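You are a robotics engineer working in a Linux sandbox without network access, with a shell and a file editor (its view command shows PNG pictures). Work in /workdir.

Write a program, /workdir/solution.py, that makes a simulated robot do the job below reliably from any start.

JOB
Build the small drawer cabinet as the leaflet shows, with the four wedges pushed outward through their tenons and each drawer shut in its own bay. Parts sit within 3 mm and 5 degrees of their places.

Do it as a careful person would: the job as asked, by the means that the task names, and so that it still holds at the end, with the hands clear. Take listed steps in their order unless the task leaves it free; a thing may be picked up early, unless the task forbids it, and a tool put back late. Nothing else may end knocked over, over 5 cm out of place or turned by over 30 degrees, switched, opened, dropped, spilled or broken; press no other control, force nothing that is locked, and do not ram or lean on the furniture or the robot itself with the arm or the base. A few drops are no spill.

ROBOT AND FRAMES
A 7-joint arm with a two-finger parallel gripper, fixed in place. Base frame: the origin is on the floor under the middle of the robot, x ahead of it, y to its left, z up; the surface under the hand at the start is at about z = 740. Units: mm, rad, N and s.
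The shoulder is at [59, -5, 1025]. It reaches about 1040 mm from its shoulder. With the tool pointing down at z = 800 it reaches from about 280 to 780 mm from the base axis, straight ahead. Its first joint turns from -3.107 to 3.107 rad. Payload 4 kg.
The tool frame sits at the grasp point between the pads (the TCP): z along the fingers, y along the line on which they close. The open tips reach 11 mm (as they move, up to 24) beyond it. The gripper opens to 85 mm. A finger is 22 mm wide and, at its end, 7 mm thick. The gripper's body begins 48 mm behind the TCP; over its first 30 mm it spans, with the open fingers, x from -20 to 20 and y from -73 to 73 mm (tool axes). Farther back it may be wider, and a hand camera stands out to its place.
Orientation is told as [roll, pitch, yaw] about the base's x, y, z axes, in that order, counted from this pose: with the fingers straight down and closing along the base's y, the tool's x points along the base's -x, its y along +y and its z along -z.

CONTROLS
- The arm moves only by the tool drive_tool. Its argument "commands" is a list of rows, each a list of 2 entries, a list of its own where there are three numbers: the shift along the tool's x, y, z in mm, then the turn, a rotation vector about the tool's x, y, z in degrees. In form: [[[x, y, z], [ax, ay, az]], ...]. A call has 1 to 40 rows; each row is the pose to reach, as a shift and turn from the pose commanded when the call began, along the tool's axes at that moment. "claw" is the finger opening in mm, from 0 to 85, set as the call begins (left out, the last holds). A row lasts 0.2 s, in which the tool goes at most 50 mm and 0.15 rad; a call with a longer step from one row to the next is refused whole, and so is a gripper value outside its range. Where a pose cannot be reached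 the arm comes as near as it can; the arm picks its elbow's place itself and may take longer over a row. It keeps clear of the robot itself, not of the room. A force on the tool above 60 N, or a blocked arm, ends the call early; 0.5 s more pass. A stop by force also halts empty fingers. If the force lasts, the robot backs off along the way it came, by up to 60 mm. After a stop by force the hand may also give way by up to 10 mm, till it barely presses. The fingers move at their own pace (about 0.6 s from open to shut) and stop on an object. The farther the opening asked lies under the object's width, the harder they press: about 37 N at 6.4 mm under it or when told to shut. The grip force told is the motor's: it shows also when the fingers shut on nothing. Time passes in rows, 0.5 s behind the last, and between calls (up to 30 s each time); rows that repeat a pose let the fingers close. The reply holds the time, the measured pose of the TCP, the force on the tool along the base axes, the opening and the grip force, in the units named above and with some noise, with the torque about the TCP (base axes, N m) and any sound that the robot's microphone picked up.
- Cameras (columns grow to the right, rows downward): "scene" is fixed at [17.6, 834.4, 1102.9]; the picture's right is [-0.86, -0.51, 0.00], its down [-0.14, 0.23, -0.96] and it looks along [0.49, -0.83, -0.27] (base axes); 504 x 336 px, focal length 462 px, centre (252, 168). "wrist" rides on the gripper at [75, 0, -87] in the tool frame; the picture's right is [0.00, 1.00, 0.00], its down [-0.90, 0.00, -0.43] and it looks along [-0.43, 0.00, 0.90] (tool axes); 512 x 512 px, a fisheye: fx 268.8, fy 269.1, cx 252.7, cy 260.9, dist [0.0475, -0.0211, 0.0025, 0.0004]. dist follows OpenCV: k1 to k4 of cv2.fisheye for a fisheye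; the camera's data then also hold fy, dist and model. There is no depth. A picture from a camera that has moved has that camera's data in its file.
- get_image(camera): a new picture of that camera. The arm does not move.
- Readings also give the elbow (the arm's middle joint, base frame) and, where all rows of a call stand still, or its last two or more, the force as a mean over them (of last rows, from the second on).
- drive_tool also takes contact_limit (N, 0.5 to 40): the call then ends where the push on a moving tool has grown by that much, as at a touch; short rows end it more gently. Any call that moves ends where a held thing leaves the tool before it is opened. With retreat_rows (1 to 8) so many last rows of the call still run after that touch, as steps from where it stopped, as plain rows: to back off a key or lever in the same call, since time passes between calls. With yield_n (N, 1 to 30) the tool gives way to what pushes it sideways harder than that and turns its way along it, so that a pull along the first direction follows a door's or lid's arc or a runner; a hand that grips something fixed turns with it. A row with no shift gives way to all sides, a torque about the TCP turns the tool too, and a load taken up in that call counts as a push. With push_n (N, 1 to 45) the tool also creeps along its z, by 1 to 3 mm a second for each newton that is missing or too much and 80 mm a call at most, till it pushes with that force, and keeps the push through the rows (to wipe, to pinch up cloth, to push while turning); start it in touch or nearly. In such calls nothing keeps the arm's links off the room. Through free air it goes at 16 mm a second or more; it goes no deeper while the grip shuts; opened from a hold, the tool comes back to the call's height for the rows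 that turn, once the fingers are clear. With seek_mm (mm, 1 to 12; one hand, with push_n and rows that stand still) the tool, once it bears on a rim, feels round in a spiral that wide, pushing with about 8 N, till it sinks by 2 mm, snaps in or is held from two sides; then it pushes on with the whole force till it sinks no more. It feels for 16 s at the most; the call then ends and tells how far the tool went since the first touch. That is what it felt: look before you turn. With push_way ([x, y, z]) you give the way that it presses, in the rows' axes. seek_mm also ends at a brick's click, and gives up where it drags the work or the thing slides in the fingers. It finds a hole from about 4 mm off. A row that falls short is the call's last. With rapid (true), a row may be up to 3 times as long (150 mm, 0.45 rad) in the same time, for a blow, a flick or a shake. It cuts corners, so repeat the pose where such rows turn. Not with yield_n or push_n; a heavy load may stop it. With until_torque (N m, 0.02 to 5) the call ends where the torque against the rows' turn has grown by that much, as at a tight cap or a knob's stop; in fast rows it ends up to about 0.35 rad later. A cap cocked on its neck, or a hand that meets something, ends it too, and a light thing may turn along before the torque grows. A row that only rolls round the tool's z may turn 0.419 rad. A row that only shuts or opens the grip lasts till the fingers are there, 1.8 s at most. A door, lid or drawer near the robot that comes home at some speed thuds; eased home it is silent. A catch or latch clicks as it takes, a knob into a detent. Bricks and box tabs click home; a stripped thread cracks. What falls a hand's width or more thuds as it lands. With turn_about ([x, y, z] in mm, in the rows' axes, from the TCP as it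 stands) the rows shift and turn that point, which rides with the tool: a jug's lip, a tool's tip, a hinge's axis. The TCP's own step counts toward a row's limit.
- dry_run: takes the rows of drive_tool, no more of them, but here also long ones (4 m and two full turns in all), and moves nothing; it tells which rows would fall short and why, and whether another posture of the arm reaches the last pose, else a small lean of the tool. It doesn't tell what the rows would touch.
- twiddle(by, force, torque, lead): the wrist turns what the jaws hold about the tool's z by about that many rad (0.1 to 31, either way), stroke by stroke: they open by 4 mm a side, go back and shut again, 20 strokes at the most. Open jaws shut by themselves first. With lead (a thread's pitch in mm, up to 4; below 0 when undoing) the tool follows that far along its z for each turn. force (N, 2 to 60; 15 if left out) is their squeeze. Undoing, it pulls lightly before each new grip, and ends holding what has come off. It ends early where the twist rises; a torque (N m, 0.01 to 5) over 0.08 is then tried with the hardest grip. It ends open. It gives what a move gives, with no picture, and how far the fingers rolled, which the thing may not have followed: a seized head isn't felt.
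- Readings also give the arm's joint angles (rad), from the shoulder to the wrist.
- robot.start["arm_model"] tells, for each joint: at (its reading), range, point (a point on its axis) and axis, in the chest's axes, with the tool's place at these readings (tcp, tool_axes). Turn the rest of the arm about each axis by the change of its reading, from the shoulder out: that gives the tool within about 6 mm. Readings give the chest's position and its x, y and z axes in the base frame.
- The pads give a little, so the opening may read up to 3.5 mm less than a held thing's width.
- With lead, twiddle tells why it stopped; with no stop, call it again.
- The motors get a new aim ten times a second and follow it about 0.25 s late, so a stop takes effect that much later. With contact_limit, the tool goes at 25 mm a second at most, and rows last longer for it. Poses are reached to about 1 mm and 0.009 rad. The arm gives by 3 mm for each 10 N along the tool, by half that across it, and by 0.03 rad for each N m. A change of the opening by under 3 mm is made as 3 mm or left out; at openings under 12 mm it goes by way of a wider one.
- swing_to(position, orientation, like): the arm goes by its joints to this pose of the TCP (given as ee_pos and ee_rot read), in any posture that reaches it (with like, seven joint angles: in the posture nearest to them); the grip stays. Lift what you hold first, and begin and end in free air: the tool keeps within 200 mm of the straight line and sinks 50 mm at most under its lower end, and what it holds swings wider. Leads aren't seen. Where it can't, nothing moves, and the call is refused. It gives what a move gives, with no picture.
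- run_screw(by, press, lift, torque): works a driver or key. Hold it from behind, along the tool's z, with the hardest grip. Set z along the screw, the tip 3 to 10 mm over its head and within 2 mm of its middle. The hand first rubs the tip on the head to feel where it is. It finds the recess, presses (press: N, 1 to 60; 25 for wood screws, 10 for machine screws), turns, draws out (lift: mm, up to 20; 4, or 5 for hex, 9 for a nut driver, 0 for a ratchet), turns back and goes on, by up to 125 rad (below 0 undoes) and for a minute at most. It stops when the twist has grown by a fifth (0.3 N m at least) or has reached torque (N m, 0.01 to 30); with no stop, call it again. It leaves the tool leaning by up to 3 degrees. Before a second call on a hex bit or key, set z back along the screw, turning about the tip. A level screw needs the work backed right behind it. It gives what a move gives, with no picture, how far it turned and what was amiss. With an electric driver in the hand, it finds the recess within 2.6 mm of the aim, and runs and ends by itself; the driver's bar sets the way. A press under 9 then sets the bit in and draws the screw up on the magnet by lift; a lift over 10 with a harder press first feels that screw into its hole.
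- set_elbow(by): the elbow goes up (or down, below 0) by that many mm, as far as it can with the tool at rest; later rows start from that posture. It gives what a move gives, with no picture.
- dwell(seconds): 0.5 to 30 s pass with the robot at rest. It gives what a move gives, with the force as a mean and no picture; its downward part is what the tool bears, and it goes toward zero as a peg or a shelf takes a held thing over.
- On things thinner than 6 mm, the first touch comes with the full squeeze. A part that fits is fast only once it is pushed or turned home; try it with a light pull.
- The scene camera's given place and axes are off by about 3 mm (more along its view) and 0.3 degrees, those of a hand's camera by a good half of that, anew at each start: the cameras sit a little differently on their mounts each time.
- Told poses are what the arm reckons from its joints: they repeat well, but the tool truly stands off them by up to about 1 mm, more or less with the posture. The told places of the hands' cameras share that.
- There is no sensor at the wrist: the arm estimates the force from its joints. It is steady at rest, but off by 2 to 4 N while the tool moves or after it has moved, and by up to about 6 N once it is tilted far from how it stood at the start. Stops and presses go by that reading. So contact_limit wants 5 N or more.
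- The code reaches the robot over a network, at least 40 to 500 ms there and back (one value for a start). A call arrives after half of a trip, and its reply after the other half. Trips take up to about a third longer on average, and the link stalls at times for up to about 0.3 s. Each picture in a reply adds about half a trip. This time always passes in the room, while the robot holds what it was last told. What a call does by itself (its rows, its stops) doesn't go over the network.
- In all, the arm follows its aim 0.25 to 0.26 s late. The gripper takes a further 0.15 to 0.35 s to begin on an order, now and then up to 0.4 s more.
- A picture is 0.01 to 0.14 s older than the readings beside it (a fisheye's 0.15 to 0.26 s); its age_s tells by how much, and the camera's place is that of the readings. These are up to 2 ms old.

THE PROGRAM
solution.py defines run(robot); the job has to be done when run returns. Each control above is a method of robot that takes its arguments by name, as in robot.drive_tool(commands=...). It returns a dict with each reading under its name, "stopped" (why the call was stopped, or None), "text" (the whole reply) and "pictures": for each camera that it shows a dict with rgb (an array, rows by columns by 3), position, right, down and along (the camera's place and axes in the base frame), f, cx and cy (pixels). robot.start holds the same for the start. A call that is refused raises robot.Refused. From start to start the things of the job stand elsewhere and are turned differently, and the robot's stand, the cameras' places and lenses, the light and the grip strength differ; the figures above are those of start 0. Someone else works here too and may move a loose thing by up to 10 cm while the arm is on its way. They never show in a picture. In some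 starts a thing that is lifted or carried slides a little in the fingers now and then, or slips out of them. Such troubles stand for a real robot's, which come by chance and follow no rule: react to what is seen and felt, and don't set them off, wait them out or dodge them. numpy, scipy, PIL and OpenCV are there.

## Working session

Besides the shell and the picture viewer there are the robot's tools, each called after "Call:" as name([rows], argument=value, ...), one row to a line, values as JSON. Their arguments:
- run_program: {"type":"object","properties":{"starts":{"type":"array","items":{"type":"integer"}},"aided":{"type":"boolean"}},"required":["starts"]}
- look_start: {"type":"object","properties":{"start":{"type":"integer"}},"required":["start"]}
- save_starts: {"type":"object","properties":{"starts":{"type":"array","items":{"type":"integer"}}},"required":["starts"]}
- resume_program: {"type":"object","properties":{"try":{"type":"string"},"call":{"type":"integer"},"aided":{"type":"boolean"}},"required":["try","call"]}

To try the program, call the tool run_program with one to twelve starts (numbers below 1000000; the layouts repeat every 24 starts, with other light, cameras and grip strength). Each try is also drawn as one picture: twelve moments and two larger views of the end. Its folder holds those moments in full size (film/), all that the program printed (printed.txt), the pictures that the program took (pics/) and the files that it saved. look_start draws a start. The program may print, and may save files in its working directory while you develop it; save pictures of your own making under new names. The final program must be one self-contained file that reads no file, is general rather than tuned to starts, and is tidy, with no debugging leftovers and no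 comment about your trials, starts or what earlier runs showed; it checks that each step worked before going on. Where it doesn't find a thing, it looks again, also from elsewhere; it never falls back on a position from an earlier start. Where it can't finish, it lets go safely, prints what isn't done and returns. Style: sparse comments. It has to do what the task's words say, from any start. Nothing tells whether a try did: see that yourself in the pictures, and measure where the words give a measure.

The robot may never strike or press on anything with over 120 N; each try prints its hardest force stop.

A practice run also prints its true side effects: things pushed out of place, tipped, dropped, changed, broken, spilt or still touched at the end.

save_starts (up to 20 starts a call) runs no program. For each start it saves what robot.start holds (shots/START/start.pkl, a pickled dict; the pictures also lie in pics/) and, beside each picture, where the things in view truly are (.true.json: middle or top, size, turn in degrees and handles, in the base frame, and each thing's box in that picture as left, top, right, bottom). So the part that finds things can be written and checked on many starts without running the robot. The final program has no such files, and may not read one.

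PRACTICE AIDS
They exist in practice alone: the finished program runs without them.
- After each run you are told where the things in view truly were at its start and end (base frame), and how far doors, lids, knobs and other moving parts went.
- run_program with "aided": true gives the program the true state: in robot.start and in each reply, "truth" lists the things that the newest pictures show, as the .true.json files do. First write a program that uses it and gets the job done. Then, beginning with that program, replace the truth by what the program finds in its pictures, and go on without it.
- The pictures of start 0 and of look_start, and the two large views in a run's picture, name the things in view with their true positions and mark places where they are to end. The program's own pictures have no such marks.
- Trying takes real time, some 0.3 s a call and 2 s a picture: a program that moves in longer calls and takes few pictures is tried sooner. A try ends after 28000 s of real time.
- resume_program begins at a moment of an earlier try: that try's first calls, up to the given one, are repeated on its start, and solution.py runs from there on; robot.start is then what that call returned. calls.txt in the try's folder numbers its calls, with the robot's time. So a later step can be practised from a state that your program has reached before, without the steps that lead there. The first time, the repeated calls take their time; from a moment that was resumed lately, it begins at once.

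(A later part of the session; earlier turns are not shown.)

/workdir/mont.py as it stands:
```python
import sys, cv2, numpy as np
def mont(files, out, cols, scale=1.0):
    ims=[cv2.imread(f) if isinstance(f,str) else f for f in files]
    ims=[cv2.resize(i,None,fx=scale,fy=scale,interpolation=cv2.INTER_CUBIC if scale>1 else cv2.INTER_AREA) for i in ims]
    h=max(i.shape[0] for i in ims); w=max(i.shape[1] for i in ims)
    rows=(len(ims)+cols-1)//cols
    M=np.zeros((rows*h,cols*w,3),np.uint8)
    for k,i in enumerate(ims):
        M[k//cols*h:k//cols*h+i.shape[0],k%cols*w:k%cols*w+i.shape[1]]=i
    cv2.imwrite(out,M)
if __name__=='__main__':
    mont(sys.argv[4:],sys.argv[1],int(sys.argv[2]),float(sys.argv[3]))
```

```bash
cd /workdir && cat src/e_plan.py
```

```text
# ---------------------------------------------------------------- grips and seats

# the tool's pose in the part's frame, the offset from which the open fingers come, and the part's axis that is up
Grip = namedtuple('Grip', 'T away width opening cost up', defaults=[Z])


def grip_options(kind, base, headings, width, openings, options, rest=np.eye(4)):
    """Each option: offset towards the camera's side, height of the fingertips, tilt in degrees and cost."""
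    grips, height = [], apply(rest, SHAPES[kind].corners)[:, 2].max()
    for heading, (offset, low, tilt, cost), (k, opening) in itertools.product(headings, options, enumerate(openings)):
        h, t, reach = np.radians(heading), np.radians(tilt), tip_reach(width)
        ahead = np.array([np.cos(h), np.sin(h), 0])
        at = (*base, low + reach * np.cos(t) + 11 * abs(np.sin(t))) + ahead * (offset - (reach - 8) * np.sin(t))
        away = Z * max(40.0, height - low + 14)
        if kind == 'back' and tilt < 0:
            away = ahead * (130 - offset) + 8 * Z
        grips.append(Grip(inv(rest) @ tool_pose(*at, h, t), away, width, opening, cost + 0.6 * k, rest[2, :3]))
    return grips


def tilted(offset, low, tilts, cost=0.0):
    return [(offset, low, tilt, cost + abs(tilt) / 25) for tilt in tilts]


LENGTHWISE, CROSSWISE = (0, 180), (90, -90)
CARRY_ONLY = 10.0


def side_grips(inward):
    return [grip for heading, cost in ((inward, 0), (inward + 180, 1.5))
            for grip in grip_options('left side', (0, 0), [heading], 66, (80,), tilted(0, 155, (0, 12, -10), cost))]


def fallen_grips(kind, which, point, axis, width, low, tilts, cost=CARRY_ONLY):
    """Grips along an axis of a part that lies in one of its other rests."""
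    grips = []
    for rest in (RESTS[kind][k] for k in which):
        x, y, _ = rest[:3, :3] @ axis
        headings = np.degrees(np.arctan2(y, x)) + np.array(CROSSWISE)
        grips += grip_options(kind, apply(rest, point)[:2], headings, width, [min(85, width + 14)],
                              tilted(0, low, tilts, cost), rest)
    return grips


DRAWER_GRIPS = [grip for base, headings, width, openings, options in (
    ((0, -26), (-90,), 58, (74, 68), [(0, 9, -24, 0), (0, 9, -32, 0.6), (-2, 9, -18, 0.6)]),
    ((0, -26), (90,), 58, (74, 68), [(0, 9, 48, 1.5), (0, 9, 58, 2)]),
    ((0, 0), CROSSWISE, 58, (74, 68), tilted(0, 14, (0, 20, 40, 55), 2)),
    ((-27, 0), CROSSWISE, 4, (18,), tilted(0, 20, (0, 25, 50), 4)),
    ((27, 0), CROSSWISE, 4, (18,), tilted(0, 20, (0, 25, 50), 4)),
    ((0, -36), LENGTHWISE, 6, (18,), tilted(0, 27, (0, 25, 50), 4)))
    for grip in grip_options(DRAWERS[0], base, headings, width, openings, options)]
GRIPS = {
    'plinth': grip_options('plinth', (0, -2.5), CROSSWISE, 59.2, (62.2,), [(0, 18.3, 0, 0)]),
    'left side': side_grips(0), 'right side': side_grips(180),
    'back': grip_options('back', (0, 0), LENGTHWISE, 6, (22,),
                         [(45, 94, 0, 0.6), (25, 95, -15, 0), (18, 96, -24, 0.5), (12, 96, -30, 1)]),
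    'divider': grip_options('divider', (0, 0), CROSSWISE, 9, (22,),
                            [(0, 19, 0, 0), (0, 19, -15, 0.7), (-16, 18, 33, 1), (-20, 18, 27, 1.3),
                             (-16, 18, 45, 2), (-8, 22, 18, 1), (-8, 23, 33, 1.6), (20, 19, 0, 0.8), (-20, 19, 0, 1),
                             (14, 19, -15, 1)]),
    'shelf': grip_options('shelf', (0, -36), LENGTHWISE, 6, (20,), tilted(-12, 10.5, (0,)) + tilted(0, 10.5, (15, 30, 45))),
    'top': (grip_options('top', (0, 0), LENGTHWISE, 12, (28,), tilted(0, 16, (0, 15, 30, 45)))
            + grip_options('top', (0, 0), CROSSWISE, 66, (80,), tilted(0, 15, (0, 20, 35, 45, 55, 62), 1))),
    'wedge': (grip_options('wedge', (0, -16), [90], 10, (24, 18), tilted(0, 2, (0, 12, -12, 25, 33, 40, 52)))
              + grip_options('wedge', (0, -16), [-90], 10, (24, 18), tilted(0, 2, (0, 12, 25, 33, 40, 52), CARRY_ONLY))
              + grip_options('wedge', (0, 0), LENGTHWISE, 48, (62,), tilted(0, 2, (0, 25, 40, 52, 62), CARRY_ONLY + 2))),
    **dict.fromkeys(DRAWERS, DRAWER_GRIPS)}
ROLLS = (0, 25, 46, 55, 65, -27, -36, -44)
for kinds, *how in ((('left side', 'right side'), (0, 1), (0, 0, 170), Y, 66, 1.5, (55, 63, 70), 2),
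                    (('left side', 'right side'), (0, 1), (0, 0, 170), Y, 66, 1.5, (0, 25, -25)),
                    (('divider',), (1,), (0, 0, 24.5), Y, 72, 1.5, ROLLS),
                    (('divider',), (1,), (0, 0, 24.5), Z, 49, 1.5, (0, 25, 50)),
                    (('divider',), (2,), (0, 0, 24.5), X, 9, 26, ROLLS),
                    (('wedge',), (1, 2), (0, 0, 7), Y, 48, 1.5, (0, 25, 58, 65, 72)),
                    (('wedge',), (1, 2), (0, -10, 7), Z, 14, 1.5, (0, 25, 50)),
                    (('wedge',), (3,), (0, 0, 6), Y, 48, 1.5, (0, 25, 58, 65, 72)),
                    (('wedge',), (3,), (0, -16, 6), X, 10, 1.5, (0, 25, 50)),
                    (DRAWERS, (1, 2), (0, 0, 20), Y, 78, 37, ROLLS),
                    (DRAWERS, (3,), (0, 0, 20), X, 58, 32, ROLLS),
                    (DRAWERS, (4,), (0, 0, 20), X, 58, 12, ROLLS)):
    GRIPS.update({kind: GRIPS[kind] + fallen_grips(kind, *how) for kind in kinds})


def grips_for(kind, T):
    """The grips for a part that lies like this, the cheapest first."""
    return sorted((grip for grip in GRIPS[kind] if lean_of(T, grip.up) < 48), key=lambda grip: grip.cost)


def hand_at(T, grip, offset):
    """The tool's pose for a grip, drawn off by an offset that counts as if the part stood upright."""
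    G, way = T @ grip.T, apply(frame(yaw=yaw_of(T)), offset)
    return shifted(G, way - G[:3, 1] * (G[:3, 1] @ way))


def headroom(rest, grip):
    """How far over a rest a part that was taken lying otherwise has to be let go, for the hand to stay clear."""
    if lean_of(rest, grip.up) < 48:
        return 0.0
    balls = moved_balls(rest @ grip.T, gripper_balls(grip.width))
    return max(0.0, 2.5 - (balls[:, 2] - balls[:, 3]).min()) if abs((rest @ grip.T)[2, 1]) < 0.2 else np.inf


def pusher(gap, y, z, tilt, cost):
    """A way to push a drawer, with the fingertips' leading corner at y, z in the drawer's frame."""
    T = tool_pose(0, 0, 0, -np.pi / 2, np.radians(tilt))
    return Grip(shifted(T, (0, y, z) - apply(T, (-11, 0, tip_reach(gap)))), -62 * Y, gap, gap, cost)


PUSHERS = [pusher(26, -39, 18, -36, 0), pusher(26, -39, 16, -30, 0.3), pusher(26, -39, 20, -45, 0.6),
           *[pusher(0, -55, 14, tilt, 1.5) for tilt in (-16, -22, -30)]]

# a part's pose in the plinth's frame, the turns that leave it the same, and offsets on its way in:
# where it waits, where it is lined up, and where it is let go
Seat = namedtuple('Seat', 'index name kind T turns wait ready free way')


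def seats():
    def seat(name, kind, x, y, z, wait, ready, turns=(0,), yaw=0, free=(0, 0, 0)):
        way = unit(np.subtract(free, ready)).round()
        return Seat(0, name, kind, frame((x, y, 24 + z), yaw), turns, *np.array([wait, ready, free, way], float))

    steps = [seat(kind, kind, x, 0, 0, (0, 0, 34), (0, 0, 19)) for kind, x in (('right side', 105), ('left side', -105))]
    steps.append(seat('back', 'back', 0, 37, 0, (0, 12, 164), (0, -0.7, 159), LENGTHWISE))
    steps += [seat('bottom divider', 'divider', x, -2.5, -7, (0, -10, 22), (0, -0.3, 11), LENGTHWISE) for x in (34.5, -34.5)]
    for level, z in (('lower', 42), ('upper', 97)):
        steps.append(seat(level + ' shelf', 'shelf', 0, -6, z, (0, -98, 0), (0, -83, 0), free=(0, -0.8, 0)))
        steps.append(seat(level + ' divider', 'divider', 0, -2.5, z + 5, (0, -10, 30), (0, 0, 22), LENGTHWISE))
    steps.append(seat('top', 'top', 0, 0, 151.2, (0, -105, 56), (0, 0, 43), LENGTHWISE))
    steps += [seat('wedge', 'wedge', 101 * k, y, 163.2, (-35 * k, 0, 34), (-34 * k, 0, 0), yaw=-90 * k)
              for y in (20, -20) for k in (1, -1)]
    steps += [seat(kind, kind, x, -5, 0, (0, -93, 8), (0, -84, 1), free=(0, -38, 0))
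              for kind, x in zip(DRAWERS, (-69, 0, 69))]
    return [step._replace(index=k) for k, step in enumerate(steps)]


def entry_poses(seat):
    """From where a part is lined up to where it is guided. The back goes in one corner after the other."""
    if seat.kind == 'back':
        steps = (-2, -0.7, 159, 2), (-2, -0.7, 151, 2), (1.8, -0.5, 151, 2), (1.8, -0.5, 143.5, 2), (0, -0.2, 138, 0)
        return [seat.T @ frame(step[:3], rot=spin(Y * np.radians(step[3]))) for step in steps]
    depths = (0, 18) if (seat.free - seat.ready) @ seat.way > 25 else (0,)
    return [shifted(seat.T, seat.ready + depth * seat.way) for depth in depths]


def assembly(filled):
    return joined([(SHAPES['plinth'], frame())] + [(SHAPES[seat.kind], seat.T) for seat in filled])


SEATS = seats()
STAGES = [assembly(SEATS[:k]) for k in range(len(SEATS) + 1)]
PUSHED = ('shelf', *DRAWERS)


class Thing:
    def __init__(self, kind, T, shape=None, racked=False):
        self.kind, self.shape, self.T = kind, shape or SHAPES[kind], T
        self.racked, self.origin, self.unsure, self.lost = racked, T, False, False

    def boxes(self):
        return [(self.T, box) for box in self.shape.boxes]

    @property
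    def centre(self):
        return apply(self.T, self.shape.middle)


def release_opening(grip):
    return min(grip.opening, grip.width + 8)


def seat_pose(site, seat, turn, offset):
    return site @ shifted(seat.T @ frame(yaw=turn), offset)


class Layout:
    """What is known to stand where, and what the arm can do there. A price tells how awkward that is."""

    def __init__(self, chain):
        self.chain, self.things, self.cabinet, self.room, self.barred = chain, [], None, None, []
        self.walls, self.furniture = [(frame((0, 0, TABLE)), (-2000, 2000, -2000, 2000, -100, 270))], []

    def furnish(self, room):
        """The rack is fixed to the table, so it tells where the table's edges, the walls and the stores are."""
        self.room = room
        self.walls = [(room, box) for box in ((-2000, 2000, -2000, 2000, -100, 0), (860, 1000, -2000, 2000, 0, 1500),
                                              (-2000, 2000, 470, 600, 0, 1500))]
        self.furniture = [(room, (-700, -280, -150, 130, 0, 45)), (room, (-700, -420, 170, 470, 0, 270))]
        self.furniture += [(room @ T, box) for kind, T in STANDS for box in SHAPES[kind].boxes]

    def cover(self, *without):
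        return self.furniture + [box for thing in self.things if thing not in without for box in thing.boxes()]

    def solids(self, *without, extra=()):
        return Boxes(self.walls + self.cover(*without) + list(extra))

    def later(self, thing, site, seat):
        """The solids round a thing when its turn comes, with some room to spare round the cabinet."""
        stage = [(site, np.add(box, (-6, 6, -6, 6, 0, 0))) for box in STAGES[seat.index].boxes]
        return self.solids(thing, self.cabinet, extra=stage)

    def on_table(self, shape, T):
        corners = apply(inv(self.room) @ T, shape.corners)
        return (corners[:, :2] > (-270, -222)).all() and (corners[:, :2] < (840, 400)).all()

    def fallen(self, thing):
        """Whether a loose thing does not stand upright on the table."""
        return not thing.racked and (lean_of(thing.T) > 2 or abs(thing.T[2, 3] - self.room[2, 3]) > 2)

    def hazard(self, points):
        """How bad a fall from these points would be: worse from high up, and near the table's edge."""
        _, y, height = np.moveaxis(apply(inv(self.room), points), -1, 0)
        return height / 150 + 4 * np.clip((0.4 * height - y - 200) / 80, 0, 1)

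    def surfaces(self, thing, point, reach):
        """The table round a point, and the broad tops of other things there."""
        x, y, _ = apply(inv(self.room), point)
        found = [(self.room, (max(-290, x - reach), min(865, x + reach), max(-240, y - reach), min(465, y + reach)))]
        for T, (x0, x1, y0, y1, _, z) in self.cover(thing):
            near = Boxes([(T, (x0, x1, y0, y1, z - 400, z + 400))]).distance(point[None]).min() < reach - 30
            if near and min(x1 - x0, y1 - y0) > 35 and lean_of(T) < 5:
                found.append((T @ frame(Z * z), (x0 - 25, x1 + 25, y0 - 25, y1 + 25)))
        return found

    def price(self, solids, poses, gap, least):
        slack = min(self.chain.slack(T) for T in poses)
        barred = sum(any(np.less(apart(T, B), (25, 6)).all() for T in poses[:2])
                     for B in self.barred if np.abs(B - poses[0]).max() < 200)
        if slack < 3 or barred > 1:
            return np.inf
        clearance = solids.clearance(np.vstack([moved_balls(T, gripper_balls(gap)) for T in poses]), least + 3)
        price = max(0, 30 - slack) / 15 + (least + 3 - clearance) / 3 + self.chain.strain(poses[0]) / 2 + 8 * barred
        return price if clearance >= least else np.inf

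    def pick_price(self, T, grip, solids, least=1.0):
        poses = [hand_at(T, grip, offset) for offset in (25 * Z, *np.linspace(grip.away, 0 * Z, 4))]
        return self.price(solids, poses, grip.opening, least)

    def picks(self, thing, solids):
        """The grips that a thing can be carried by, each with its price."""
        picks = [(grip.cost % CARRY_ONLY / 2 + self.pick_price(thing.T, grip, solids), grip)
                 for grip in grips_for(thing.kind, thing.T)]
        return [pick for pick in picks if pick[0] < np.inf]

    def seat_price(self, site, seat, turn, grip, solids):
        poses = [seat_pose(site, seat, turn, offset) @ grip.T
                 for offset in (seat.wait, *np.linspace(seat.ready, seat.free, 4))]
        price = self.price(solids, poses, grip.width, 0.8)
        return price + self.price(solids, poses[-1:], release_opening(grip), 0.3) / 2 if price < np.inf else price

    def pushers(self, site, seat, solids):
        """The ways to push a drawer or a shelf home, the cheapest first."""
        grips = [grip for grip in PUSHERS if grip.width or seat.kind in DRAWERS]
        prices = [grip.cost + self.price(solids, [site @ seat.T @ shifted(grip.T, offset)
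                                                  for offset in np.linspace(grip.away, -3 * Y, 4)], grip.width, 0.8)
                  for grip in grips]
        return [grips[k] for k in np.argsort(prices) if prices[k] < np.inf]

    def plans(self, T, site, seat, solids, count=3, rest=np.eye(4)):
        """The cheapest ways to take a part from a pose (None: from anywhere, in a rest) straight to its seat."""
        plans = []
        if seat.kind in DRAWERS and not self.pushers(site, seat, solids):
            return plans
        for grip in grips_for(seat.kind, rest if T is None else T):
            if grip.cost >= (plans[count - 1][0] if len(plans) >= count else np.inf) or grip.cost >= CARRY_ONLY:
                break
            price = grip.cost + (0 if T is None else self.pick_price(T, grip, solids))
            for turn in seat.turns if price < np.inf else ():
                total = price + self.seat_price(site, seat, turn, grip, solids)
                if total < np.inf:
                    plans = sorted(plans + [(total, grip, turn)], key=lambda plan: plan[0])
        return plans

    def cheapest(self, T, site, seat, solids):
        return min((plan[0] for plan in self.plans(T, site, seat, solids, 1)), default=np.inf)

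    def queue(self, kind, site):
        """The things of a kind in the order of use: those that the growing cabinet would hem in come first."""
        return sorted((t for t in self.things if t.kind == kind),
                      key=lambda t: np.linalg.norm(t.centre - site[:3, 3]) + 1000 * t.racked)

    def way_in(self, site, seat):
        """The balls of a part on its way to the seat."""
        return np.vstack([moved_balls(seat_pose(site, seat, 0, offset), SHAPES[seat.kind].balls())
                          for offset in (seat.wait, seat.ready)])

    def site_price(self, site):
        """How awkward the whole job is with the plinth here, if the loose parts were out of the way."""
        racked, total = [t for t in self.things if t.racked], 0.0
        for seat in SEATS[-3:] + SEATS[:-3]:
            stage, options = Thing('plinth', site, STAGES[seat.index]), []
            for part in [t for t in self.queue(seat.kind, site) if t in racked] or [None]:
                others = [box for t in racked if t is not part and seat.kind not in DRAWERS for box in t.boxes()]
                if Boxes(self.furniture + others).clearance(self.way_in(site, seat)) > 4:
                    solids = Boxes(self.walls + self.furniture + others + stage.boxes())
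                    options += [(price, part) for price, _, _ in self.plans(part and part.T, site, seat, solids, 1)]
                if options:
                    break
            if not options:
                return np.inf
            total, racked = total + options[0][0], [t for t in racked if t is not options[0][1]]
        return total

    def crowd(self, balls, margin, *without):
        """The loose things that lie within a margin of the balls."""
        return [t for t in self.things
                if not t.racked and t not in without and Boxes(t.boxes()).clearance(balls) < margin]

    def site(self):
        """The best place to move the plinth to, its price and the grip for it."""
        plinth, balls = self.cabinet, SHAPES['plinth'].balls()
        loose = [t for t in self.things if not t.racked]
        fixed, solids, here = Boxes(self.cover(*loose)), self.solids(*loose), inv(self.room) @ plinth.T
        small, large = (Boxes([box for t in loose if t is not plinth and (t.kind == 'wedge') == wedge
                               for box in t.boxes()]) for wedge in (True, False))
        grips = [grip for _, grip in self.picks(plinth, self.solids(plinth))]
        sites, best = [], (np.inf, None, None)
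        for x, y, yaw in grid(span(-100, 125, 25), span(-100, 80, 20), span(-50, 50, 10)):
            site = self.room @ frame(here[:3, 3] + (x, y, 0), yaw)
            body = moved_balls(site, balls)
            if self.on_table(SHAPES['plinth'], site) and fixed.clearance(body, 12) >= 12:
                crowded = 3 * (small.clearance(body, 9) < 9) + 7 * (large.clearance(body, 9) < 9)
                sites.append((np.hypot(x, y) / 40 + abs(yaw) / 20 + crowded, site))
        for effort, site in sorted(sites, key=lambda pair: pair[0]):
            if effort + 9 > best[0]:
                break
            carries = [(self.pick_price(site, grip, solids), grip) for grip in grips]
            price, grip = min(carries, key=lambda pair: pair[0], default=(np.inf, None))
            if price < np.inf:
                best = min(best, (effort + self.site_price(site), site, grip), key=lambda option: option[0])
        return best

    def spot(self, thing, seat, site, held=None):
        """A free place from where a thing can get on to its seat, as near upright as can be, and the grip for it."""
        stage = Thing('plinth', site, STAGES[seat.index])
        lane = [(site, (-135, 135, -165 if seat.kind in DRAWERS else -65, 65, 0, 30))]
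        now, later = self.solids(thing), self.later(thing, site, seat)
        picks = [(0, held)] if held else self.picks(thing, now)
        for rest in sorted(RESTS[thing.kind], key=lambda rest: round(lean_of(rest) / 90)):
            better = [other for other in RESTS[thing.kind] if lean_of(other) < lean_of(rest) - 45]
            onward = [plan[1] for plan in self.plans(None, site, seat, Boxes(self.walls + stage.boxes()), 4, rest)]
            onward += [grip for grip in grips_for(thing.kind, rest) if any(headroom(r, grip) < 10 for r in better)]
            carries = [(price, grip, headroom(rest, grip)) for price, grip in picks if headroom(rest, grip) < 10]
            if carries and onward and lean_of(rest) < lean_of(thing.T) + 45:
                T, grip = self.place(thing, rest, carries, onward, Boxes(self.cover(thing) + lane), now, later)
                if grip:
                    return T, grip
        return None

    def place(self, thing, rest, carries, onward, taken, now, later):
        places = apply(self.room, grid(span(-240, 810, 25), span(-195, 330, 25), [0]))
        efforts = np.array([np.linalg.norm(p - thing.T[:3, 3]) / 200 + abs(self.chain.polar(p)[0] - 560) / 120
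                            for p in places]) + self.hazard(places + 100 * Z) / 2
        width = np.ptp(apply(rest, thing.shape.corners), axis=0)[:2].min()
        roomy = taken.distance(places + 10 * Z).min(0) > width / 2 + 16
        balls, best = thing.shape.balls(), (np.inf, None, None)
        least = min(price + drop / 3 for price, _, drop in carries) + min(grip.cost % CARRY_ONLY for grip in onward)
        for effort, place in sorted(zip(efforts[roomy], places[roomy].tolist()))[:400]:
            if effort + least > best[0] - 1:
                break
            for yaw in range(0, 360, 30):
                T = frame(place, yaw_of(self.room) + yaw) @ rest
                gap = taken.clearance(moved_balls(T, balls))
                if gap < 14 or not self.on_table(thing.shape, T):
                    continue
                final = min(grip.cost % CARRY_ONLY + self.pick_price(T, grip, later) for grip in onward)
                for price, grip, drop in carries:
                    price += effort + final + drop / 3 + (30 - gap) / 12
                    if price < best[0]:
                        price += self.pick_price(shifted(T, Z * drop), grip, now)
                        best = min(best, (price, shifted(T, Z * drop), grip), key=lambda spot: spot[0])
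        return best[1:]
```

```bash
cd /workdir && cat debug.py dev.py tmp/st.py
```

```text
# ---------------------------------------------------------------- debugging
import pickle, time, traceback, warnings
warnings.simplefilter('ignore')
np.set_printoptions(precision=2, suppress=True, linewidth=200)
REC = None
def pose(T): return np.r_[T[:3, 3], np.degrees(Rotation.from_matrix(T[:3, :3]).as_euler('xyz'))]
def note(*a):
    if REC is not None:
        s = '[%d %.0f] ' % (len(REC.log), max([d.get('clock', 0) for _, _, d in REC.log[-6:]])) + ' '.join(str(x) for x in a)
        REC.notes.append(s)
        if REC.echo: print(s)
class Recorder:
    def __init__(s, robot, echo=False):
        s.robot, s.start, s.Refused, s.log, s.notes, s.echo = robot, robot.start, robot.Refused, [], [], echo
        s.due, s.random = None, np.random.default_rng()
        s.keep('start', {}, robot.start)
    def keep(s, name, kw, d):
        e = dict(d); e['pictures'] = {c: {k: v for k, v in p.items() if k != 'rgb'} for c, p in (d.get('pictures') or {}).items()}
        s.log.append((name, kw, e))
    def __getattr__(s, name):
        def call(**kw):
            if name == 'drive_tool' and DROP and (d := s.dropped(kw)): return d
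            try: d = getattr(s.robot, name)(**kw)
            except s.Refused as e:
                s.log.append((name, kw, {'refused': str(e)})); note('REFUSED', e); raise
            s.keep(name, kw, d); return d
        return call
    def dropped(s, kw):
        b = BUILDER
        if b is None or not b.gripping(): s.due = None; return
        now = max(d.get('clock', 0) for _, _, d in s.log[-6:])
        if s.due is None:
            p = DROP.get(b.held.kind.split()[-1], 0) * 0.5 ** getattr(b.held, 'drops', 0)
            s.due = now + s.random.uniform(0.6, 7.5) if s.random.random() < p else np.inf
        k = max(1, int((s.due - now) / 0.2)) if s.due < np.inf else 999
        if k > len(kw['commands']) or 'contact_limit' in kw or 'claw' in kw: return
        b.held.drops = getattr(b.held, 'drops', 0) + 1; s.due = np.inf; still = [[[0, 0, 0], [0, 0, 0]]]
        for more in (dict(commands=kw['commands'][:k]), dict(commands=still, claw=min(85.0, b.grip.width + 8.0)), dict(commands=still * 2, claw=0.0)):
            d = s.robot.drive_tool(**more); s.keep('drive_tool', more, d)
        note('DROP', b.held.kind, np.round(d['ee_pos']), 'gap', d['finger_gap'])
        return dict(d, stopped='test: the held thing left the tool')
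    def truth(s):
        return [d['truth'] for _, _, d in s.log if 'truth' in d]
plain_run = run
def run(robot):
    global REC
    REC = Recorder(robot)
    if STATE is not None: REC.start = dict(STATE['start'], pictures={'wrist': STATE['wrist']})
    t = time.time(); c = time.process_time()
    try: plain_run(REC)
    except Exception: note(traceback.format_exc()); print(traceback.format_exc()[-150:])
    finally:
        note('wall %.0f cpu %.0f' % (time.time() - t, time.process_time() - c))
        pickle.dump(REC.log, open('log.pkl', 'wb')); open('notes.txt', 'w').write('\n'.join(REC.notes) + '\n')
LIMIT = 99
NAMES = {'plinth': ('cabinet plinth', 12), 'left side': ('left cabinet side', 86.5), 'right side': ('right cabinet side', 86.5), 'back': ('white back panel', 75.5), 'divider': ('brown divider', 24.5),
         'shelf': ('lipped shelf', 11.5), 'top': ('crested top board', 29), 'wedge': ('dark wedge', 8), **{d: (d, 20) for d in DRAWERS}}
def versus(thing, T=None):
    if REC is None or not REC.truth(): return ''
    T = thing.T if T is None else T; name, z = NAMES[thing.kind]; c = apply(T, (0, -8 if thing.kind in DRAWERS else 0, z))
    ts = [t for t in REC.truth()[-1] if t['name'] == name]
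    if not ts: return ''
    t = min(ts, key=lambda t: np.linalg.norm(c - t['centre']))
    if np.linalg.norm(c - t['centre']) > 30: return 'true?'
    return 'err %s %.0f tilt %s' % (np.round(c - t['centre'], 1), np.degrees(wrap(np.radians(yaw_of(T) + 90 * (thing.kind == 'wedge') - t['yaw']))), t['tilt'])
STATE = None
def checkpoint(b):
    L = b.layout
    plain = {k: v for k, v in vars(b).items() if k not in ('arm', 'chain', 'layout', 'finder', 'held', 'hold', 'grip', 'gripped', 'feet', 'fitted', 'plan', 'view', 'seat')}
    plain['fitted'] = {k: (f.thing.kind, tuple(f.grip), f.turn) for k, f in b.fitted.items()}
    state = dict(wrist={k: v for k, v in REC.start['pictures']['wrist'].items() if k != 'rgb'}, start={k: v for k, v in REC.start.items() if k not in ('pictures', 'truth')} if STATE is None else STATE['start'], aim=b.arm.aim, mount=b.arm.mount, hand_eye=b.arm.hand_eye, finder=vars(b.finder),
                 room=L.room, walls=L.walls, furniture=L.furniture, things=[(t is L.cabinet, {k: v for k, v in vars(t).items() if k != 'shape'}) for t in L.things], plain=plain,
                 q=b.arm.q, gap=b.arm.gap, tool=b.arm.tool)
    calls = sum('refused' not in d for _, _, d in REC.log) - 1
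    pickle.dump(state, open('state_%02d.pkl' % b.done, 'wb')); note('CHECKPOINT', b.done, 'calls', calls)
    return b.done >= LIMIT
def restore(b, s):
    b.arm.aim, b.arm.hand_eye, b.arm.q, b.arm.gap, b.arm.tool = s['aim'], s['hand_eye'], s['q'], s['gap'], s['tool']; b.arm.mount[:] = s['mount']
    b.finder = Finder.__new__(Finder); vars(b.finder).update(s['finder']); vars(b).update(s['plain'])
    b.fitted = {k: Fitted(Thing(f[0], np.eye(4)), Grip(*f[1]), f[2]) for k, f in b.fitted.items()}
    L = b.layout; L.room, L.walls, L.furniture, L.things = s['room'], s['walls'], s['furniture'], []
    for is_cabinet, d in s['things']:
        t = Thing(d['kind'], d['T']); vars(t).update(d); L.things.append(t)
        if is_cabinet: L.cabinet, t.shape = t, STAGES[b.done]
def resumed(b):
    if STATE is None: return False
    restore(b, STATE); experiment(b); return True
BUILDER = None
DROP = {}
def experiment(b):
    global BUILDER
    BUILDER = b
def dump(b, thing, views):
    L = b.layout; n = len(REC.log); cover = [t for t in L.things if t is not thing]
    truth = [t for t in (REC.truth() or [[]])[-1] if t['name'] == NAMES[thing.kind][0]]
    pickle.dump(dict(kind=thing.kind, T=thing.T, centre=thing.centre, room=L.room, walls=L.walls, cover=L.cover(thing), slots=b.slots(thing), table=b.finder.table, truth=truth,
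                     tools=[v.tool for v in views], n=n), open('dump_%03d.pkl' % n, 'wb'))
import glob, json, os, pickle, sys, time
src=''.join(open(f).read() for f in sorted(glob.glob('/workdir/src/*.py')))
exec(compile(src,'src','exec'),globals())
np.set_printoptions(precision=2,suppress=True,linewidth=170)
from mont import mont
from lib0 import loadpic
CAM=frame((75,0,-87),rot=np.array([[0,1,0],[-0.9015,0,-0.4328],[-0.4328,0,0.9015]]).T)
def oldview(f,gap,mount):
    p=loadpic(f); ax=np.array([p[k] for k in('right','down','along')]).T
    return View(p,CAM,gap,mount)
def draw(v,items,scale=2,crop=None,others=(),gain=1.0):
    rgb=255*(v.rgb/255)**(1/gain)
    im=cv2.resize(np.clip(rgb,0,255).astype(np.uint8)[:,:,::-1],None,fx=scale,fy=scale,interpolation=cv2.INTER_CUBIC).copy()
    cs,_=cv2.findContours(v.open,cv2.RETR_LIST,cv2.CHAIN_APPROX_NONE)
    cv2.drawContours(im,[c*scale for c in cs],-1,(255,0,0),1)
    alluv=[]
    for shape,T in items:
        e=Edges(v,shape,T,list(others),4)
        if not e.count: continue
        o,w=e.match(1.0); alluv.append(e.uv)
        for uv,ww in zip(e.uv,w):
            cv2.circle(im,tuple(((uv+0.5)*scale-0.5).round().astype(int).tolist()),1,(0,255,0) if ww>0.4 else (0,0,255),-1)
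    if crop and alluv:
        u=np.vstack(alluv); c=(u.min(0)+u.max(0))/2; c=np.clip(c,crop/2,512-crop/2); x0,y0=((c-crop/2)*scale).astype(int)
        im=im[y0:y0+crop*scale,x0:x0+crop*scale]
    return im
def pose(T): return np.r_[T[:3,3],np.degrees(Rotation.from_matrix(T[:3,:3]).as_euler('xyz'))]
def orth(view,o,u,v,ur,vr,S=6,tick=10,gain=1.0):
    o,u,v=[np.array(a,float) for a in (o,u,v)]
    U,V=np.meshgrid(np.arange(ur[0]*S,ur[1]*S)/S,np.arange(vr[0]*S,vr[1]*S)/S)
    uv=view.project(o+U[...,None]*u+V[...,None]*v).astype(np.float32)
    im=cv2.remap(view.rgb[:,:,::-1],uv[...,0],uv[...,1],cv2.INTER_CUBIC)
    im=np.clip(255*(np.clip(im,0,255)/255.)**(1/gain),0,255).astype(np.uint8).copy()
    for a in range(int(np.ceil(ur[0]/tick))*tick,int(ur[1]),tick):
        x=int((a-ur[0])*S); cv2.putText(im,str(a),(x-10,12),0,0.4,(255,255,0),1)
        for b in range(int(np.ceil(vr[0]/tick))*tick,int(vr[1]),tick):
            y=int((b-vr[0])*S); cv2.drawMarker(im,(x,y),(255,0,255),0,5,1)
    for b in range(int(np.ceil(vr[0]/tick))*tick,int(vr[1]),tick):
        cv2.putText(im,str(b),(0,int((b-vr[0])*S)+4),0,0.4,(255,255,0),1)
    return im
KIND={'cabinet plinth':('plinth',0),'left cabinet side':('left side',24),'right cabinet side':('right side',24),'white back panel':('back',6),'brown divider':('divider',10),'lipped shelf':('shelf',0),'crested top board':('top',0),'dark wedge':('wedge',0),'blue drawer':('blue drawer',0),'red drawer':('red drawer',0),'yellow drawer':('yellow drawer',0)}
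def truth_pose(t):
    kind,z=KIND[t['name']]; T=frame(t['centre'][:2]+[TABLE+z],t['yaw']-(90 if kind=='wedge' else 0))
    if kind in DRAWERS: T=T@frame((0,8,0))
    return kind,T
def truths(lists):
    out=[]
    for l in lists:
        for t in l:
            if t['name'] not in KIND: continue
            k,T=truth_pose(t)
            if not any(k==k2 and apart(T,T2)[0]<8 for k2,T2 in out): out.append((k,T))
    return out
def survey(run):
    L=pickle.load(open(f'runs/{run}/log.pkl','rb')); fs=sorted(glob.glob(f'runs/{run}/pics/*_wrist.png'))[1:]
    mount=np.eye(4); return [View(loadpic(f),HAND_EYE,0,mount) for f in fs], truths([d['truth'] for _,_,d in L if 'truth' in d]), L
def shape_of(k): return SHAPES[k]
def note(*a): print(*a)
def versus(*a): return ''
def runviews(run,mount=None):
    """log index (1-based count as in notes) -> View"""
    L=pickle.load(open(f'runs/{run}/log.pkl','rb')); fs=sorted(glob.glob(f'runs/{run}/pics/*_wrist.png'))
    mount=np.eye(4) if mount is None else mount; gap=85; out={}; metas=[(f,json.load(open(f[:-4]+'.json'))) for f in fs]
    for i,(n,kw,d) in enumerate(L):
        gap=d.get('finger_gap',gap)
        if n=='get_image' and 'wrist' in d.get('pictures',{}):
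            p=d['pictures']['wrist']; k=min(range(len(metas)),key=lambda k:np.abs(np.array(metas[k][1]['position'])-p['position']).sum()+abs(int(os.path.basename(metas[k][0])[:3])-i)*1e-3)
            q=dict(p); q['rgb']=cv2.imread(metas[k][0])[:,:,::-1]; v=View(q,HAND_EYE,gap,mount); v.truth=d.get('truth'); v.file=metas[k][0]; out[i+1]=v
    return out,L
def mount_of(run):
    import re
    for l in open(f'runs/{run}/notes.txt'):
        if ' calibrated ' in l and 'first' not in l:
            v=np.array(re.findall(r'\[([^\]]*)\]',l)[1].split(),float); M=frame(v[:3],rot=Rotation.from_euler('xyz',v[3:],degrees=True).as_matrix())
    return M
def P(*v): return frame(v[:3],rot=Rotation.from_euler('xyz',v[3:],degrees=True).as_matrix())
def save(name,ims,cols=2):
    h=max(i.shape[0] for i in ims); w=max(i.shape[1] for i in ims)
    ims=[cv2.copyMakeBorder(i,0,h-i.shape[0],0,w-i.shape[1],0) for i in ims]+[np.zeros((h,w,3),np.uint8)]*(-len(ims)%cols)
    cv2.imwrite(name,np.vstack([np.hstack(ims[k:k+cols]) for k in range(0,len(ims),cols)]))
def offline(run,stage):
    """A Builder restored from a checkpoint, without a robot."""
    s=pickle.load(open(f'runs/{run}/state_{stage:02d}.pkl','rb'))
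    class R: start=dict(s['start'],pictures={'wrist':s['wrist']})
    b=Builder(R); d=open('/workdir/debug.py').read(); g=dict(globals()); exec(d[d.index('def restore'):d.index('def resumed')],g); g['restore'](b,s); return b
def surveyed(run):
    """A Builder with the layout of the first truth lists, without a robot."""
    V,L=runviews(run,mount_of(run)); vs=[V[k] for k in V if 5<k<17]
    st=dict(L[0][2])
    class R: start=st
    b=Builder(R); b.finder=f=Finder(vs[:2]); f.depth_doubt=0; lay=b.layout
    tr=truths([d['truth'] for _,_,d in L[:19] if 'truth' in d])
    T=[T for k,T in tr if k=='left side'][0]; room=frame((*T[:2,3],TABLE),yaw_of(T))@frame((117,0,0))
    lay.furnish(room); lay.things=[Thing(k,T,racked=k in('left side','right side','back','divider')) for k,T in tr]
    lay.cabinet=[t for t in lay.things if t.kind=='plinth'][0]
    lay.furniture+=f.leaflet(vs,room,lay.cover()); return b,V,L
def rays_of(view, uv):
    fx, fy, cx, cy, k = view.lens
    xy = (uv - (cx, cy)) / (fx, fy)
    t = np.linspace(0, 1.5, 300)
    t = np.interp(np.linalg.norm(xy, axis=1), t * np.polyval([*k[::-1], 1], t * t), t)[:, None]
    return np.c_[np.sin(t) * unit(xy), np.cos(t)] @ view.camera[:3, :3].T


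class Ridges:
    """All edges in a picture: for each pixel on one its ray, its plane through the eye, and the step in colour."""

    def __init__(self, view):
        dx, dy = (cv2.Sobel(view.tones, -1, *order) * np.float32([0.25, 0.35, 0.3]) for order in ((1, 0), (0, 1)))
        xx, xy, yy = (cv2.GaussianBlur((a * b).sum(-1), (0, 0), 0.6) for a, b in ((dx, dx), (dx, dy), (dy, dy)))
        angle, level = np.arctan2(2 * xy, xx - yy) / 2, 2.5 + 0.05 * view.tones[..., 0]
        across = np.stack([np.cos(angle), np.sin(angle)], -1)
        step = dx * across[..., :1] + dy * across[..., 1:]
        g, uv = np.linalg.norm(step, axis=-1), np.moveaxis(np.indices(angle.shape)[::-1], 0, -1)
        left, right = (view.sample(g, uv + k * across) for k in (-1, 1))
        on = (g > np.maximum(level, np.maximum(left, right))) & (view.open > 0)
        uv = (uv + across * ((right - left) / (2 * (2 * g - left - right) + 1e-6))[..., None])[on]
        self.view, self.rays, self.step = view, rays_of(view, uv), (step / level[..., None])[on]
        self.planes = unit(np.cross(self.rays, rays_of(view, uv + across[on][:, ::-1] * (1, -1))))
        self.nearest = cv2.distanceTransformWithLabels(np.uint8(~on), cv2.DIST_L2, 3, labelType=cv2.DIST_LABEL_PIXEL)[1] - 1

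    def agree(self, points, planes, steps):
        """From 0 to 1: whether edges like the given ones show at the points."""
        view = self.view
        k = view.sample(np.float32(self.nearest), view.project(points), False).astype(int)
        rays, alike = unit(points - view.eye), (self.planes[k] * planes).sum(-1)
        off = (269 * (rays * self.planes[k]).sum(-1) / 0.7) ** 2 + (269 / 1.8) ** 2 * ((rays - self.rays[k]) ** 2).sum(-1)
        other = self.step[k] * np.sign(alike)[..., None]
        likeness = 2 * (other * steps).sum(-1) / (other ** 2 + steps ** 2).sum(-1)
        return np.exp(-0.5 * off - (1 - alike ** 2) / 0.3) * np.maximum(likeness, 0)


def edge_cloud(views, point, reach, solids):
    """Points on the edges that pictures taken side by side show round a point, but for those of known solids."""
    ridges, cloud = [Ridges(view) for view in views], []
    for first in ridges[:3]:
        eye = first.view.eye
        pick = np.linalg.norm(np.cross(first.rays, point - eye), axis=1) < reach
        rays, planes, steps = (a[pick][::2, None] for a in (first.rays, first.planes, first.step))
        far = np.linalg.norm(point - eye) + reach + 60
        points = eye + rays / np.linspace(1 / far, 1 / 85, 220)[:, None]
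        votes = sum(other.agree(points, planes, steps) for other in ridges if other is not first)
        votes *= points[..., 2] > TABLE - 8
        best = points[np.arange(len(points)), votes.argmax(1)][votes.max(1) > 0.5 * (len(views) - 1)]
        cloud.append(best[solids.distance(best).min(0) > 3.5])
    cloud = np.vstack(cloud)
    return cloud[cKDTree(cloud).query_ball_point(cloud, 3.5, return_length=True) > 3]
```

```bash
cd /workdir && cat src/d_arm.py && cp -r src tmp/src_027 && python3 build.py final
```

```text
# ---------------------------------------------------------------- the arm

class Trouble(Exception):
    """A step didn't work out."""


class Unseen(Trouble):
    """There is no place to look at a thing from."""


class Failure(Exception):
    """The job can't go on."""


def tool_pose(x, y, z, heading, tilt):
    """The fingers close along a level line, and lean by tilt towards the heading of the camera's side."""
    c, s, ct, st = np.cos(heading), np.sin(heading), np.cos(tilt), np.sin(tilt)
    return np.array([[c * ct, s, c * st, x], [s * ct, -c, s * st, y], [st, 0, -ct, z], [0, 0, 0, 1]])


def tool_state(T):
    heading = np.arctan2(T[0, 1], -T[1, 1])
    return np.r_[T[:3, 3], heading, np.arctan2(T[0, 2] * np.cos(heading) + T[1, 2] * np.sin(heading), -T[2, 2])]


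def between(A, B, share):
    turn = Rotation.from_matrix(A[:3, :3].T @ B[:3, :3]).as_rotvec()
    return frame(A[:3, 3] + share * (B - A)[:3, 3], rot=A[:3, :3] @ spin(turn * share))


def line(A, B, step=35.0, turn=7.4):
    """Poses from just after A up to B, in steps of so many mm and degrees at the most."""
    count = int(max(1, *np.ceil(np.divide(apart(A, B), (step, turn)))))
    return [between(A, B, k / count) for k in range(1, count + 1)]


# the robot's own mast and the head on it
MAST = Boxes([(frame(), (-50, -40, 149, 159, 700, 1600)), (frame(), (-70, 40, 75, 285, 1455, 1590))])


class Chain:
    """The joints. They follow a path as the arm does, by the least joint motion."""

    def __init__(self, start):
        model = start['arm_model']
        chest = frame(start['chest position'], rot=np.array(start['chest axes']).T)
        self.at, self.range = np.array(model['at']), np.array(model['range'])
        self.points, self.axes = apply(chest, model['point']), unit(np.array(model['axis']) @ chest[:3, :3].T)
        self.tool = chest @ frame(model['tcp'], rot=Rotation.from_matrix(np.array(model['tool_axes']).T).as_matrix())
        self.shoulder = np.r_[self.points[0, :2], self.points[1, 2]]
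        self.hand = np.linalg.norm(self.points[5] - self.tool[:3, 3])
        self.range += np.outer([0.05, 0.05, 0.05, 0.03, 0.08, 0.04, 0], (1, -1))
        self.range[3, 0] = 0.22

    def forward(self, q):
        R, t, points, axes = np.eye(3), np.zeros(3), [], []
        for point, axis, turn in zip(self.points, self.axes, spin(self.axes * (q - self.at)[:, None])):
            points.append(R @ point + t)
            axes.append(R @ axis)
            R = R @ turn
            t = points[-1] - R @ point
        return frame(t, rot=R) @ self.tool, np.array(points), np.array(axes)

    def follow(self, q, T):
        """The joints and their places at a nearby pose, or None where one comes to its end."""
        before = q
        for _ in range(6):
            now, points, axes = self.forward(q)
            error = np.r_[(T - now)[:3, 3] / 1000, Rotation.from_matrix(T[:3, :3] @ now[:3, :3].T).as_rotvec()]
            if np.abs(error).max() < 0.002:
                fine = (q >= self.range[:, 0]).all() and (q <= self.range[:, 1]).all()
                return (q, points) if fine and np.abs(q - before).max() < 0.7 else None
            J = np.hstack([np.cross(axes, now[:3, 3] - points) / 1000, axes]).T
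            step = J.T @ np.linalg.solve(J @ J.T + 1e-6 * np.eye(6), error)
            if not self.range[6, 0] < q[6] + step[6] < self.range[6, 1]:
                J[:, 6] = 0
                step = J.T @ np.linalg.solve(J @ J.T + 1e-6 * np.eye(6), error)
            q = q + step
        return None

    def wrist(self, T):
        """With the elbow up: the wrist's distance from the shoulder, and the forearm's axes, along and inward."""
        wrist = T[:3, 3] - self.hand * T[:3, 2] - self.shoulder
        d = np.linalg.norm(wrist)
        c = np.clip((d * d + FOREARM ** 2 - UPPER_ARM ** 2) / (2 * d * FOREARM), -1, 1)
        s, out, up = np.sqrt(1 - c * c), wrist / d, unit(Z - wrist * wrist[2] / d ** 2)
        return d, c * out - s * up, -s * out - c * up

    def slack(self, T):
        """By how many mm the wrist lies within the arm's reach."""
        d, forearm, _ = self.wrist(T)
        return min(d - 250, 728 - d, 200 * (1.97 - np.arccos(np.clip(forearm @ T[:3, 2], -1, 1))))

    def strain(self, T):
        """A price for a wrist that is straight or bent backwards, where its joints spin."""
        _, forearm, inward = self.wrist(T)
        return 6 * max(0, 0.35 - np.arctan2(inward @ T[:3, 2], forearm @ T[:3, 2]))

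    def sag(self, q):
        """How far the elbow can rise with the wrist at rest, without coming near the mast."""
        points = self.forward(q)[1]
        axis = unit(points[5] - self.shoulder)
        hub = self.shoulder + axis * (axis @ (points[3] - self.shoulder))
        top = hub + unit(Z - axis * axis[2]) * np.linalg.norm(points[3] - hub)
        near = MAST.distance(np.array([top, points[3]])).min(0)
        return top[2] - points[3, 2] if near[0] > min(70, near[1]) else 0.0

    def polar(self, point):
        x, y = point[:2] - self.shoulder[:2]
        return np.hypot(x, y), np.arctan2(y, x)

    def place(self, radius, azimuth):
        return self.shoulder[0] + radius * np.cos(azimuth), self.shoulder[1] + radius * np.sin(azimuth)


class Planner:
    """Finds a way for a body (balls in the tool's frame) among solids."""

    def __init__(self, chain, solids, body, step, hazard=None):
        self.chain, self.solids, self.body, self.step, self.hazard = chain, solids, body, step, hazard
        self.random = np.random.default_rng(0)

    def clearance(self, T, enough=30.0):
        return self.solids.clearance(np.c_[apply(T, self.body[:, :3]), self.body[:, 3]], enough)

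    def posture(self, q, poses):
        """The joints after the poses, or None where the arm can't follow or its links come too near."""
        def links(points):
            return np.vstack([np.linspace(points[2], points[3], 3), np.linspace(points[3], points[5], 6)[1:]])

        least = min(63, MAST.distance(links(self.chain.forward(q)[1])).min() - 1)
        for T in poses:
            found = self.chain.follow(q, T)
            if found is None:
                return None
            q, points = found[0], links(found[1])
            if MAST.distance(points).min() < least or self.solids.clearance(np.c_[points, np.full(8, 58.0)]) < 5:
                return None
        return q

    def sketch(self, a, b):
        """A random way between two states in radius, azimuth, height, heading and tilt."""
        pick, chance = self.random.uniform, lambda p: self.random.random() < p
        b = b.copy()
        if chance(0.35):
            b[3] -= 2 * np.pi * np.sign(b[3] - a[3] + 1e-9)
        low = min(a[2], b[2])
        height = low + (max(1150, a[2], b[2]) - low) * pick() ** 2
        rise, sink, out, back = a.copy(), b.copy(), a.copy(), b.copy()
        for near, via in ((rise, out), (sink, back)):
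            if chance(0.5):
                via[0] = pick(340, 640)
            if chance(0.25):
                via[1] += pick(-0.4, 0.4)
            if chance(0.3):
                via[4] *= pick(-0.2, 0.6)
            if height < via[2] and chance(0.35):
                near[:2], via[2] = via[:2], height
            else:
                via[2] = max(via[2], height)
                near[2] += (via[2] - near[2]) * self.random.choice([0, 1, pick()])
        if chance(0.5):
            out[3], back[3] = a[3] + np.sort(pick(0, 1, 2)) * (b[3] - a[3])
        return np.array([a, rise, out, back, sink, b])

    def lengths(self, way):
        d = np.diff(way, axis=0)
        shift = np.sqrt(d[:, 0] ** 2 + (d[:, 1] * np.maximum(way[1:, 0], way[:-1, 0])) ** 2 + d[:, 2] ** 2)
        return np.ceil(np.maximum(shift / self.step, np.hypot(d[:, 3], d[:, 4]) / 0.13) - 1e-6).astype(int)

    def effort(self, way):
        if self.hazard is None:
            return self.lengths(way).sum()
        radius, azimuth, height = np.linspace(way[:-1], way[1:], 5).T[:3]
        return self.lengths(way) @ (1 + self.hazard(np.stack([*self.chain.place(radius, azimuth), height], -1)).mean(1))

    def route(self, q, A, B, then=(), easy=False):
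        """Poses from A to B, from where the arm can go on through the poses then. Without q, joints don't count."""
        a, b = (np.r_[self.chain.polar(s), s[2:]] for s in (tool_state(A), tool_state(B)))
        b[3] = a[3] + wrap(b[3] - a[3])
        ways = sorted([np.array([a, b])] + [self.sketch(a, b) for _ in range(600)], key=self.effort)
        ends = [(T[:3, 3], T[:3, :3], self.clearance(T) - 1) for T in (A, B)]
        after = [T for P, Q in zip([B, *then], then) for T in line(P, Q)]
        for margin, twists in ((22, (1.5, 1.5)), (10, (1.5, 2.2)), (5, (2.2, 3.0)))[:1 if easy else 3]:
            misses, skip = {}, {}
            for k, way in enumerate(ways):
                turn = round(way[-1, 3], 2)
                if k < skip.get(turn, 0):
                    continue
                states = [s for p, r, n in zip(way, way[1:], self.lengths(way)) for s in np.linspace(p, r, n + 1)[1:]]
                poses = [tool_pose(*self.chain.place(*s[:2]), *s[2:]) for s in states[:-1]]
                if self.blocked(poses, ends, margin, 0.12):
                    continue
                poses = [T for P, Q in zip([A] + poses, poses + [B]) for T in line(P, Q, 48)]
                if self.blocked(self.close_passes([A] + poses), ends, 4, 0.04):
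                    continue
                if q is None:
                    return poses
                last = self.posture(q, poses + after)
                if last is not None and (np.abs(last[[2, 4]]) < np.maximum(twists, np.abs(q[[2, 4]]))).all():
                    return poses
                misses[turn] = misses.get(turn, 0) + 1
                skip[turn] = k + 4 * misses[turn]
        return None

    def close_passes(self, poses):
        """More poses in those steps in which a thin thing could be skipped."""
        gaps = [self.clearance(T) for T in poses]
        return [T for P, Q, a, b in zip(poses, poses[1:], gaps, gaps[1:]) if a + b < apart(P, Q) @ np.array([1, 2.5])
                for T in line(P, Q, 6, 2)[:-1]]

    def blocked(self, poses, ends, margin, growth):
        """Whether a pose comes too near. From the ends on, the gap has to grow to the margin."""
        for k in self.random.permutation(len(poses)):
            T = poses[k]
            need = min(margin, *(gap + growth * (np.linalg.norm(T[:3, 3] - p) + 40 * np.abs(T[:3, :3] - R).max())
                                 for p, R, gap in ends))
            if self.chain.slack(T) < 0 or self.clearance(T, margin) < need:
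                return True
        return False


class Arm:
    """The robot's controls, and the pose that it was last told to take (aim)."""

    def __init__(self, robot):
        self.robot, self.chain, self.mount = robot, Chain(robot.start), np.eye(4)
        self.read(robot.start)
        self.aim, self.raised = self.tool, None
        hand_eye = inv(self.tool) @ camera_pose(robot.start['pictures']['wrist'])
        self.hand_eye = HAND_EYE if np.less(apart(hand_eye, HAND_EYE), (2.5, 0.6)).all() else hand_eye

    def read(self, reply):
        self.tool = frame(reply['ee_pos'], rot=Rotation.from_euler('xyz', reply['ee_rot']).as_matrix() @ READ_ZERO)
        self.gap, self.q = reply['finger_gap'], np.array(reply['joint angles'])
        self.force, self.reply = np.array(reply['force']), reply

    def drive(self, poses, **options):
        """Goes through the poses and tells whether it got to the last."""
        for first in range(0, len(poses), 40):
            start = self.aim
            rows = [inv(start) @ T for T in poses[first:first + 40]]
            commands = [[T[:3, 3].tolist(), Rotation.from_matrix(T[:3, :3]).as_rotvec(degrees=True).tolist()]
                        for T in rows]
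            self.read(self.robot.drive_tool(commands=commands, **options))
            last = start @ rows[-1]
            self.aim = frame(last[:3, 3], rot=Rotation.from_matrix(last[:3, :3]).as_matrix())
            shift, turn = apart(self.aim, self.tool)
            if self.reply['stopped'] or shift > 7 or turn > 4:
                note('stop', self.reply['stopped'], 'off %.1f %.1f' % (shift, turn), self.force, self.q)  # dbg
                self.aim = self.halt([start] + poses[first:first + 40])
                return False
        return True

    def halt(self, poses):
        """The aim after a stop: on the poses' line, as far along as the tool got."""
        way = [T for A, B in zip(poses, poses[1:]) for T in line(A, B, 0.3 if apart(A, self.tool)[0] < 12 else 50)]
        nearest = min(way, key=lambda T: np.linalg.norm((T - self.tool)[:3, 3]))
        return nearest if np.less(apart(nearest, self.tool), (2.5, 1.5)).all() else self.tool

    def settle(self):
        """In free air: draws the remembered aim towards the measured pose."""
        step = inv(self.aim) @ self.tool
        self.aim = nudged(self.aim, 0.25 * np.r_[step[:3, 3], Rotation.from_matrix(step[:3, :3]).as_rotvec()])

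    def glide(self, poses, **options):
        """Like drive, but it sets off and comes to rest gently."""
        poses = [between(self.aim, poses[0], 0.35)] + poses
        return self.drive(poses[:-1] + [between(*poses[-2:], 0.7)] + poses[-1:] * 2, **options)

    def move(self, T, step=30.0, **options):
        return self.glide(line(self.aim, T, step), **options)

    def claw(self, opening):
        self.drive([self.aim], claw=float(opening))

    def raise_elbow(self):
        sag = self.chain.sag(self.q)
        if sag > 15 and self.reply is not self.raised:
            before = self.q  # dbg
            self.read(self.robot.set_elbow(by=float(min(sag + 5, 400))))
            self.raised = self.reply
            note('elbow', round(sag), round(self.chain.sag(self.q)), before, self.q, pose(inv(self.aim) @ self.tool))  # dbg
            if apart(self.aim, self.tool)[0] > 2.5:
                self.aim = self.tool

    def swing(self, T):
        """Goes to a high pose with the elbow up."""
        azimuth = self.chain.polar(T[:3, 3])[1]
        like = [azimuth, 0.35, 0, 1.4, 0, 1.4, wrap(tool_state(T)[3] - azimuth)]
        angles = Rotation.from_matrix(T[:3, :3] @ READ_ZERO).as_euler('xyz')
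        self.read(self.robot.swing_to(position=T[:3, 3].tolist(), orientation=angles.tolist(),
                                      like=list(map(float, like))))
        self.aim = T if apart(T, self.tool)[0] < 4 else self.tool

    def calibrate(self, view):
        """Corrects the camera's told place by where the open fingers show. Tells whether they do."""
        view, limits = view.of_hand(), spread(6, 6, 6, 0.3, 0.3, 0.3)
        fit = Fit([view], pads_shape(), view.tool, limits, (), self.hand_eye[:3, 3])
        fit = Fit([view], pads_shape(), fit.T, limits, (), self.hand_eye[:3, 3], False)
        if fit.score > 0.7:
            self.mount[:] = inv(view.told) @ view.tool @ inv(fit.T) @ view.told
        note('calibrated', round(fit.score, 2), pose(self.mount))  # dbg
        return fit.score > 0.7

    def look(self):
        view = View(self.robot.get_image(camera='wrist')['pictures']['wrist'], self.hand_eye, self.gap, self.mount)
        self.tool = view.tool
        return view
2281 lines
```

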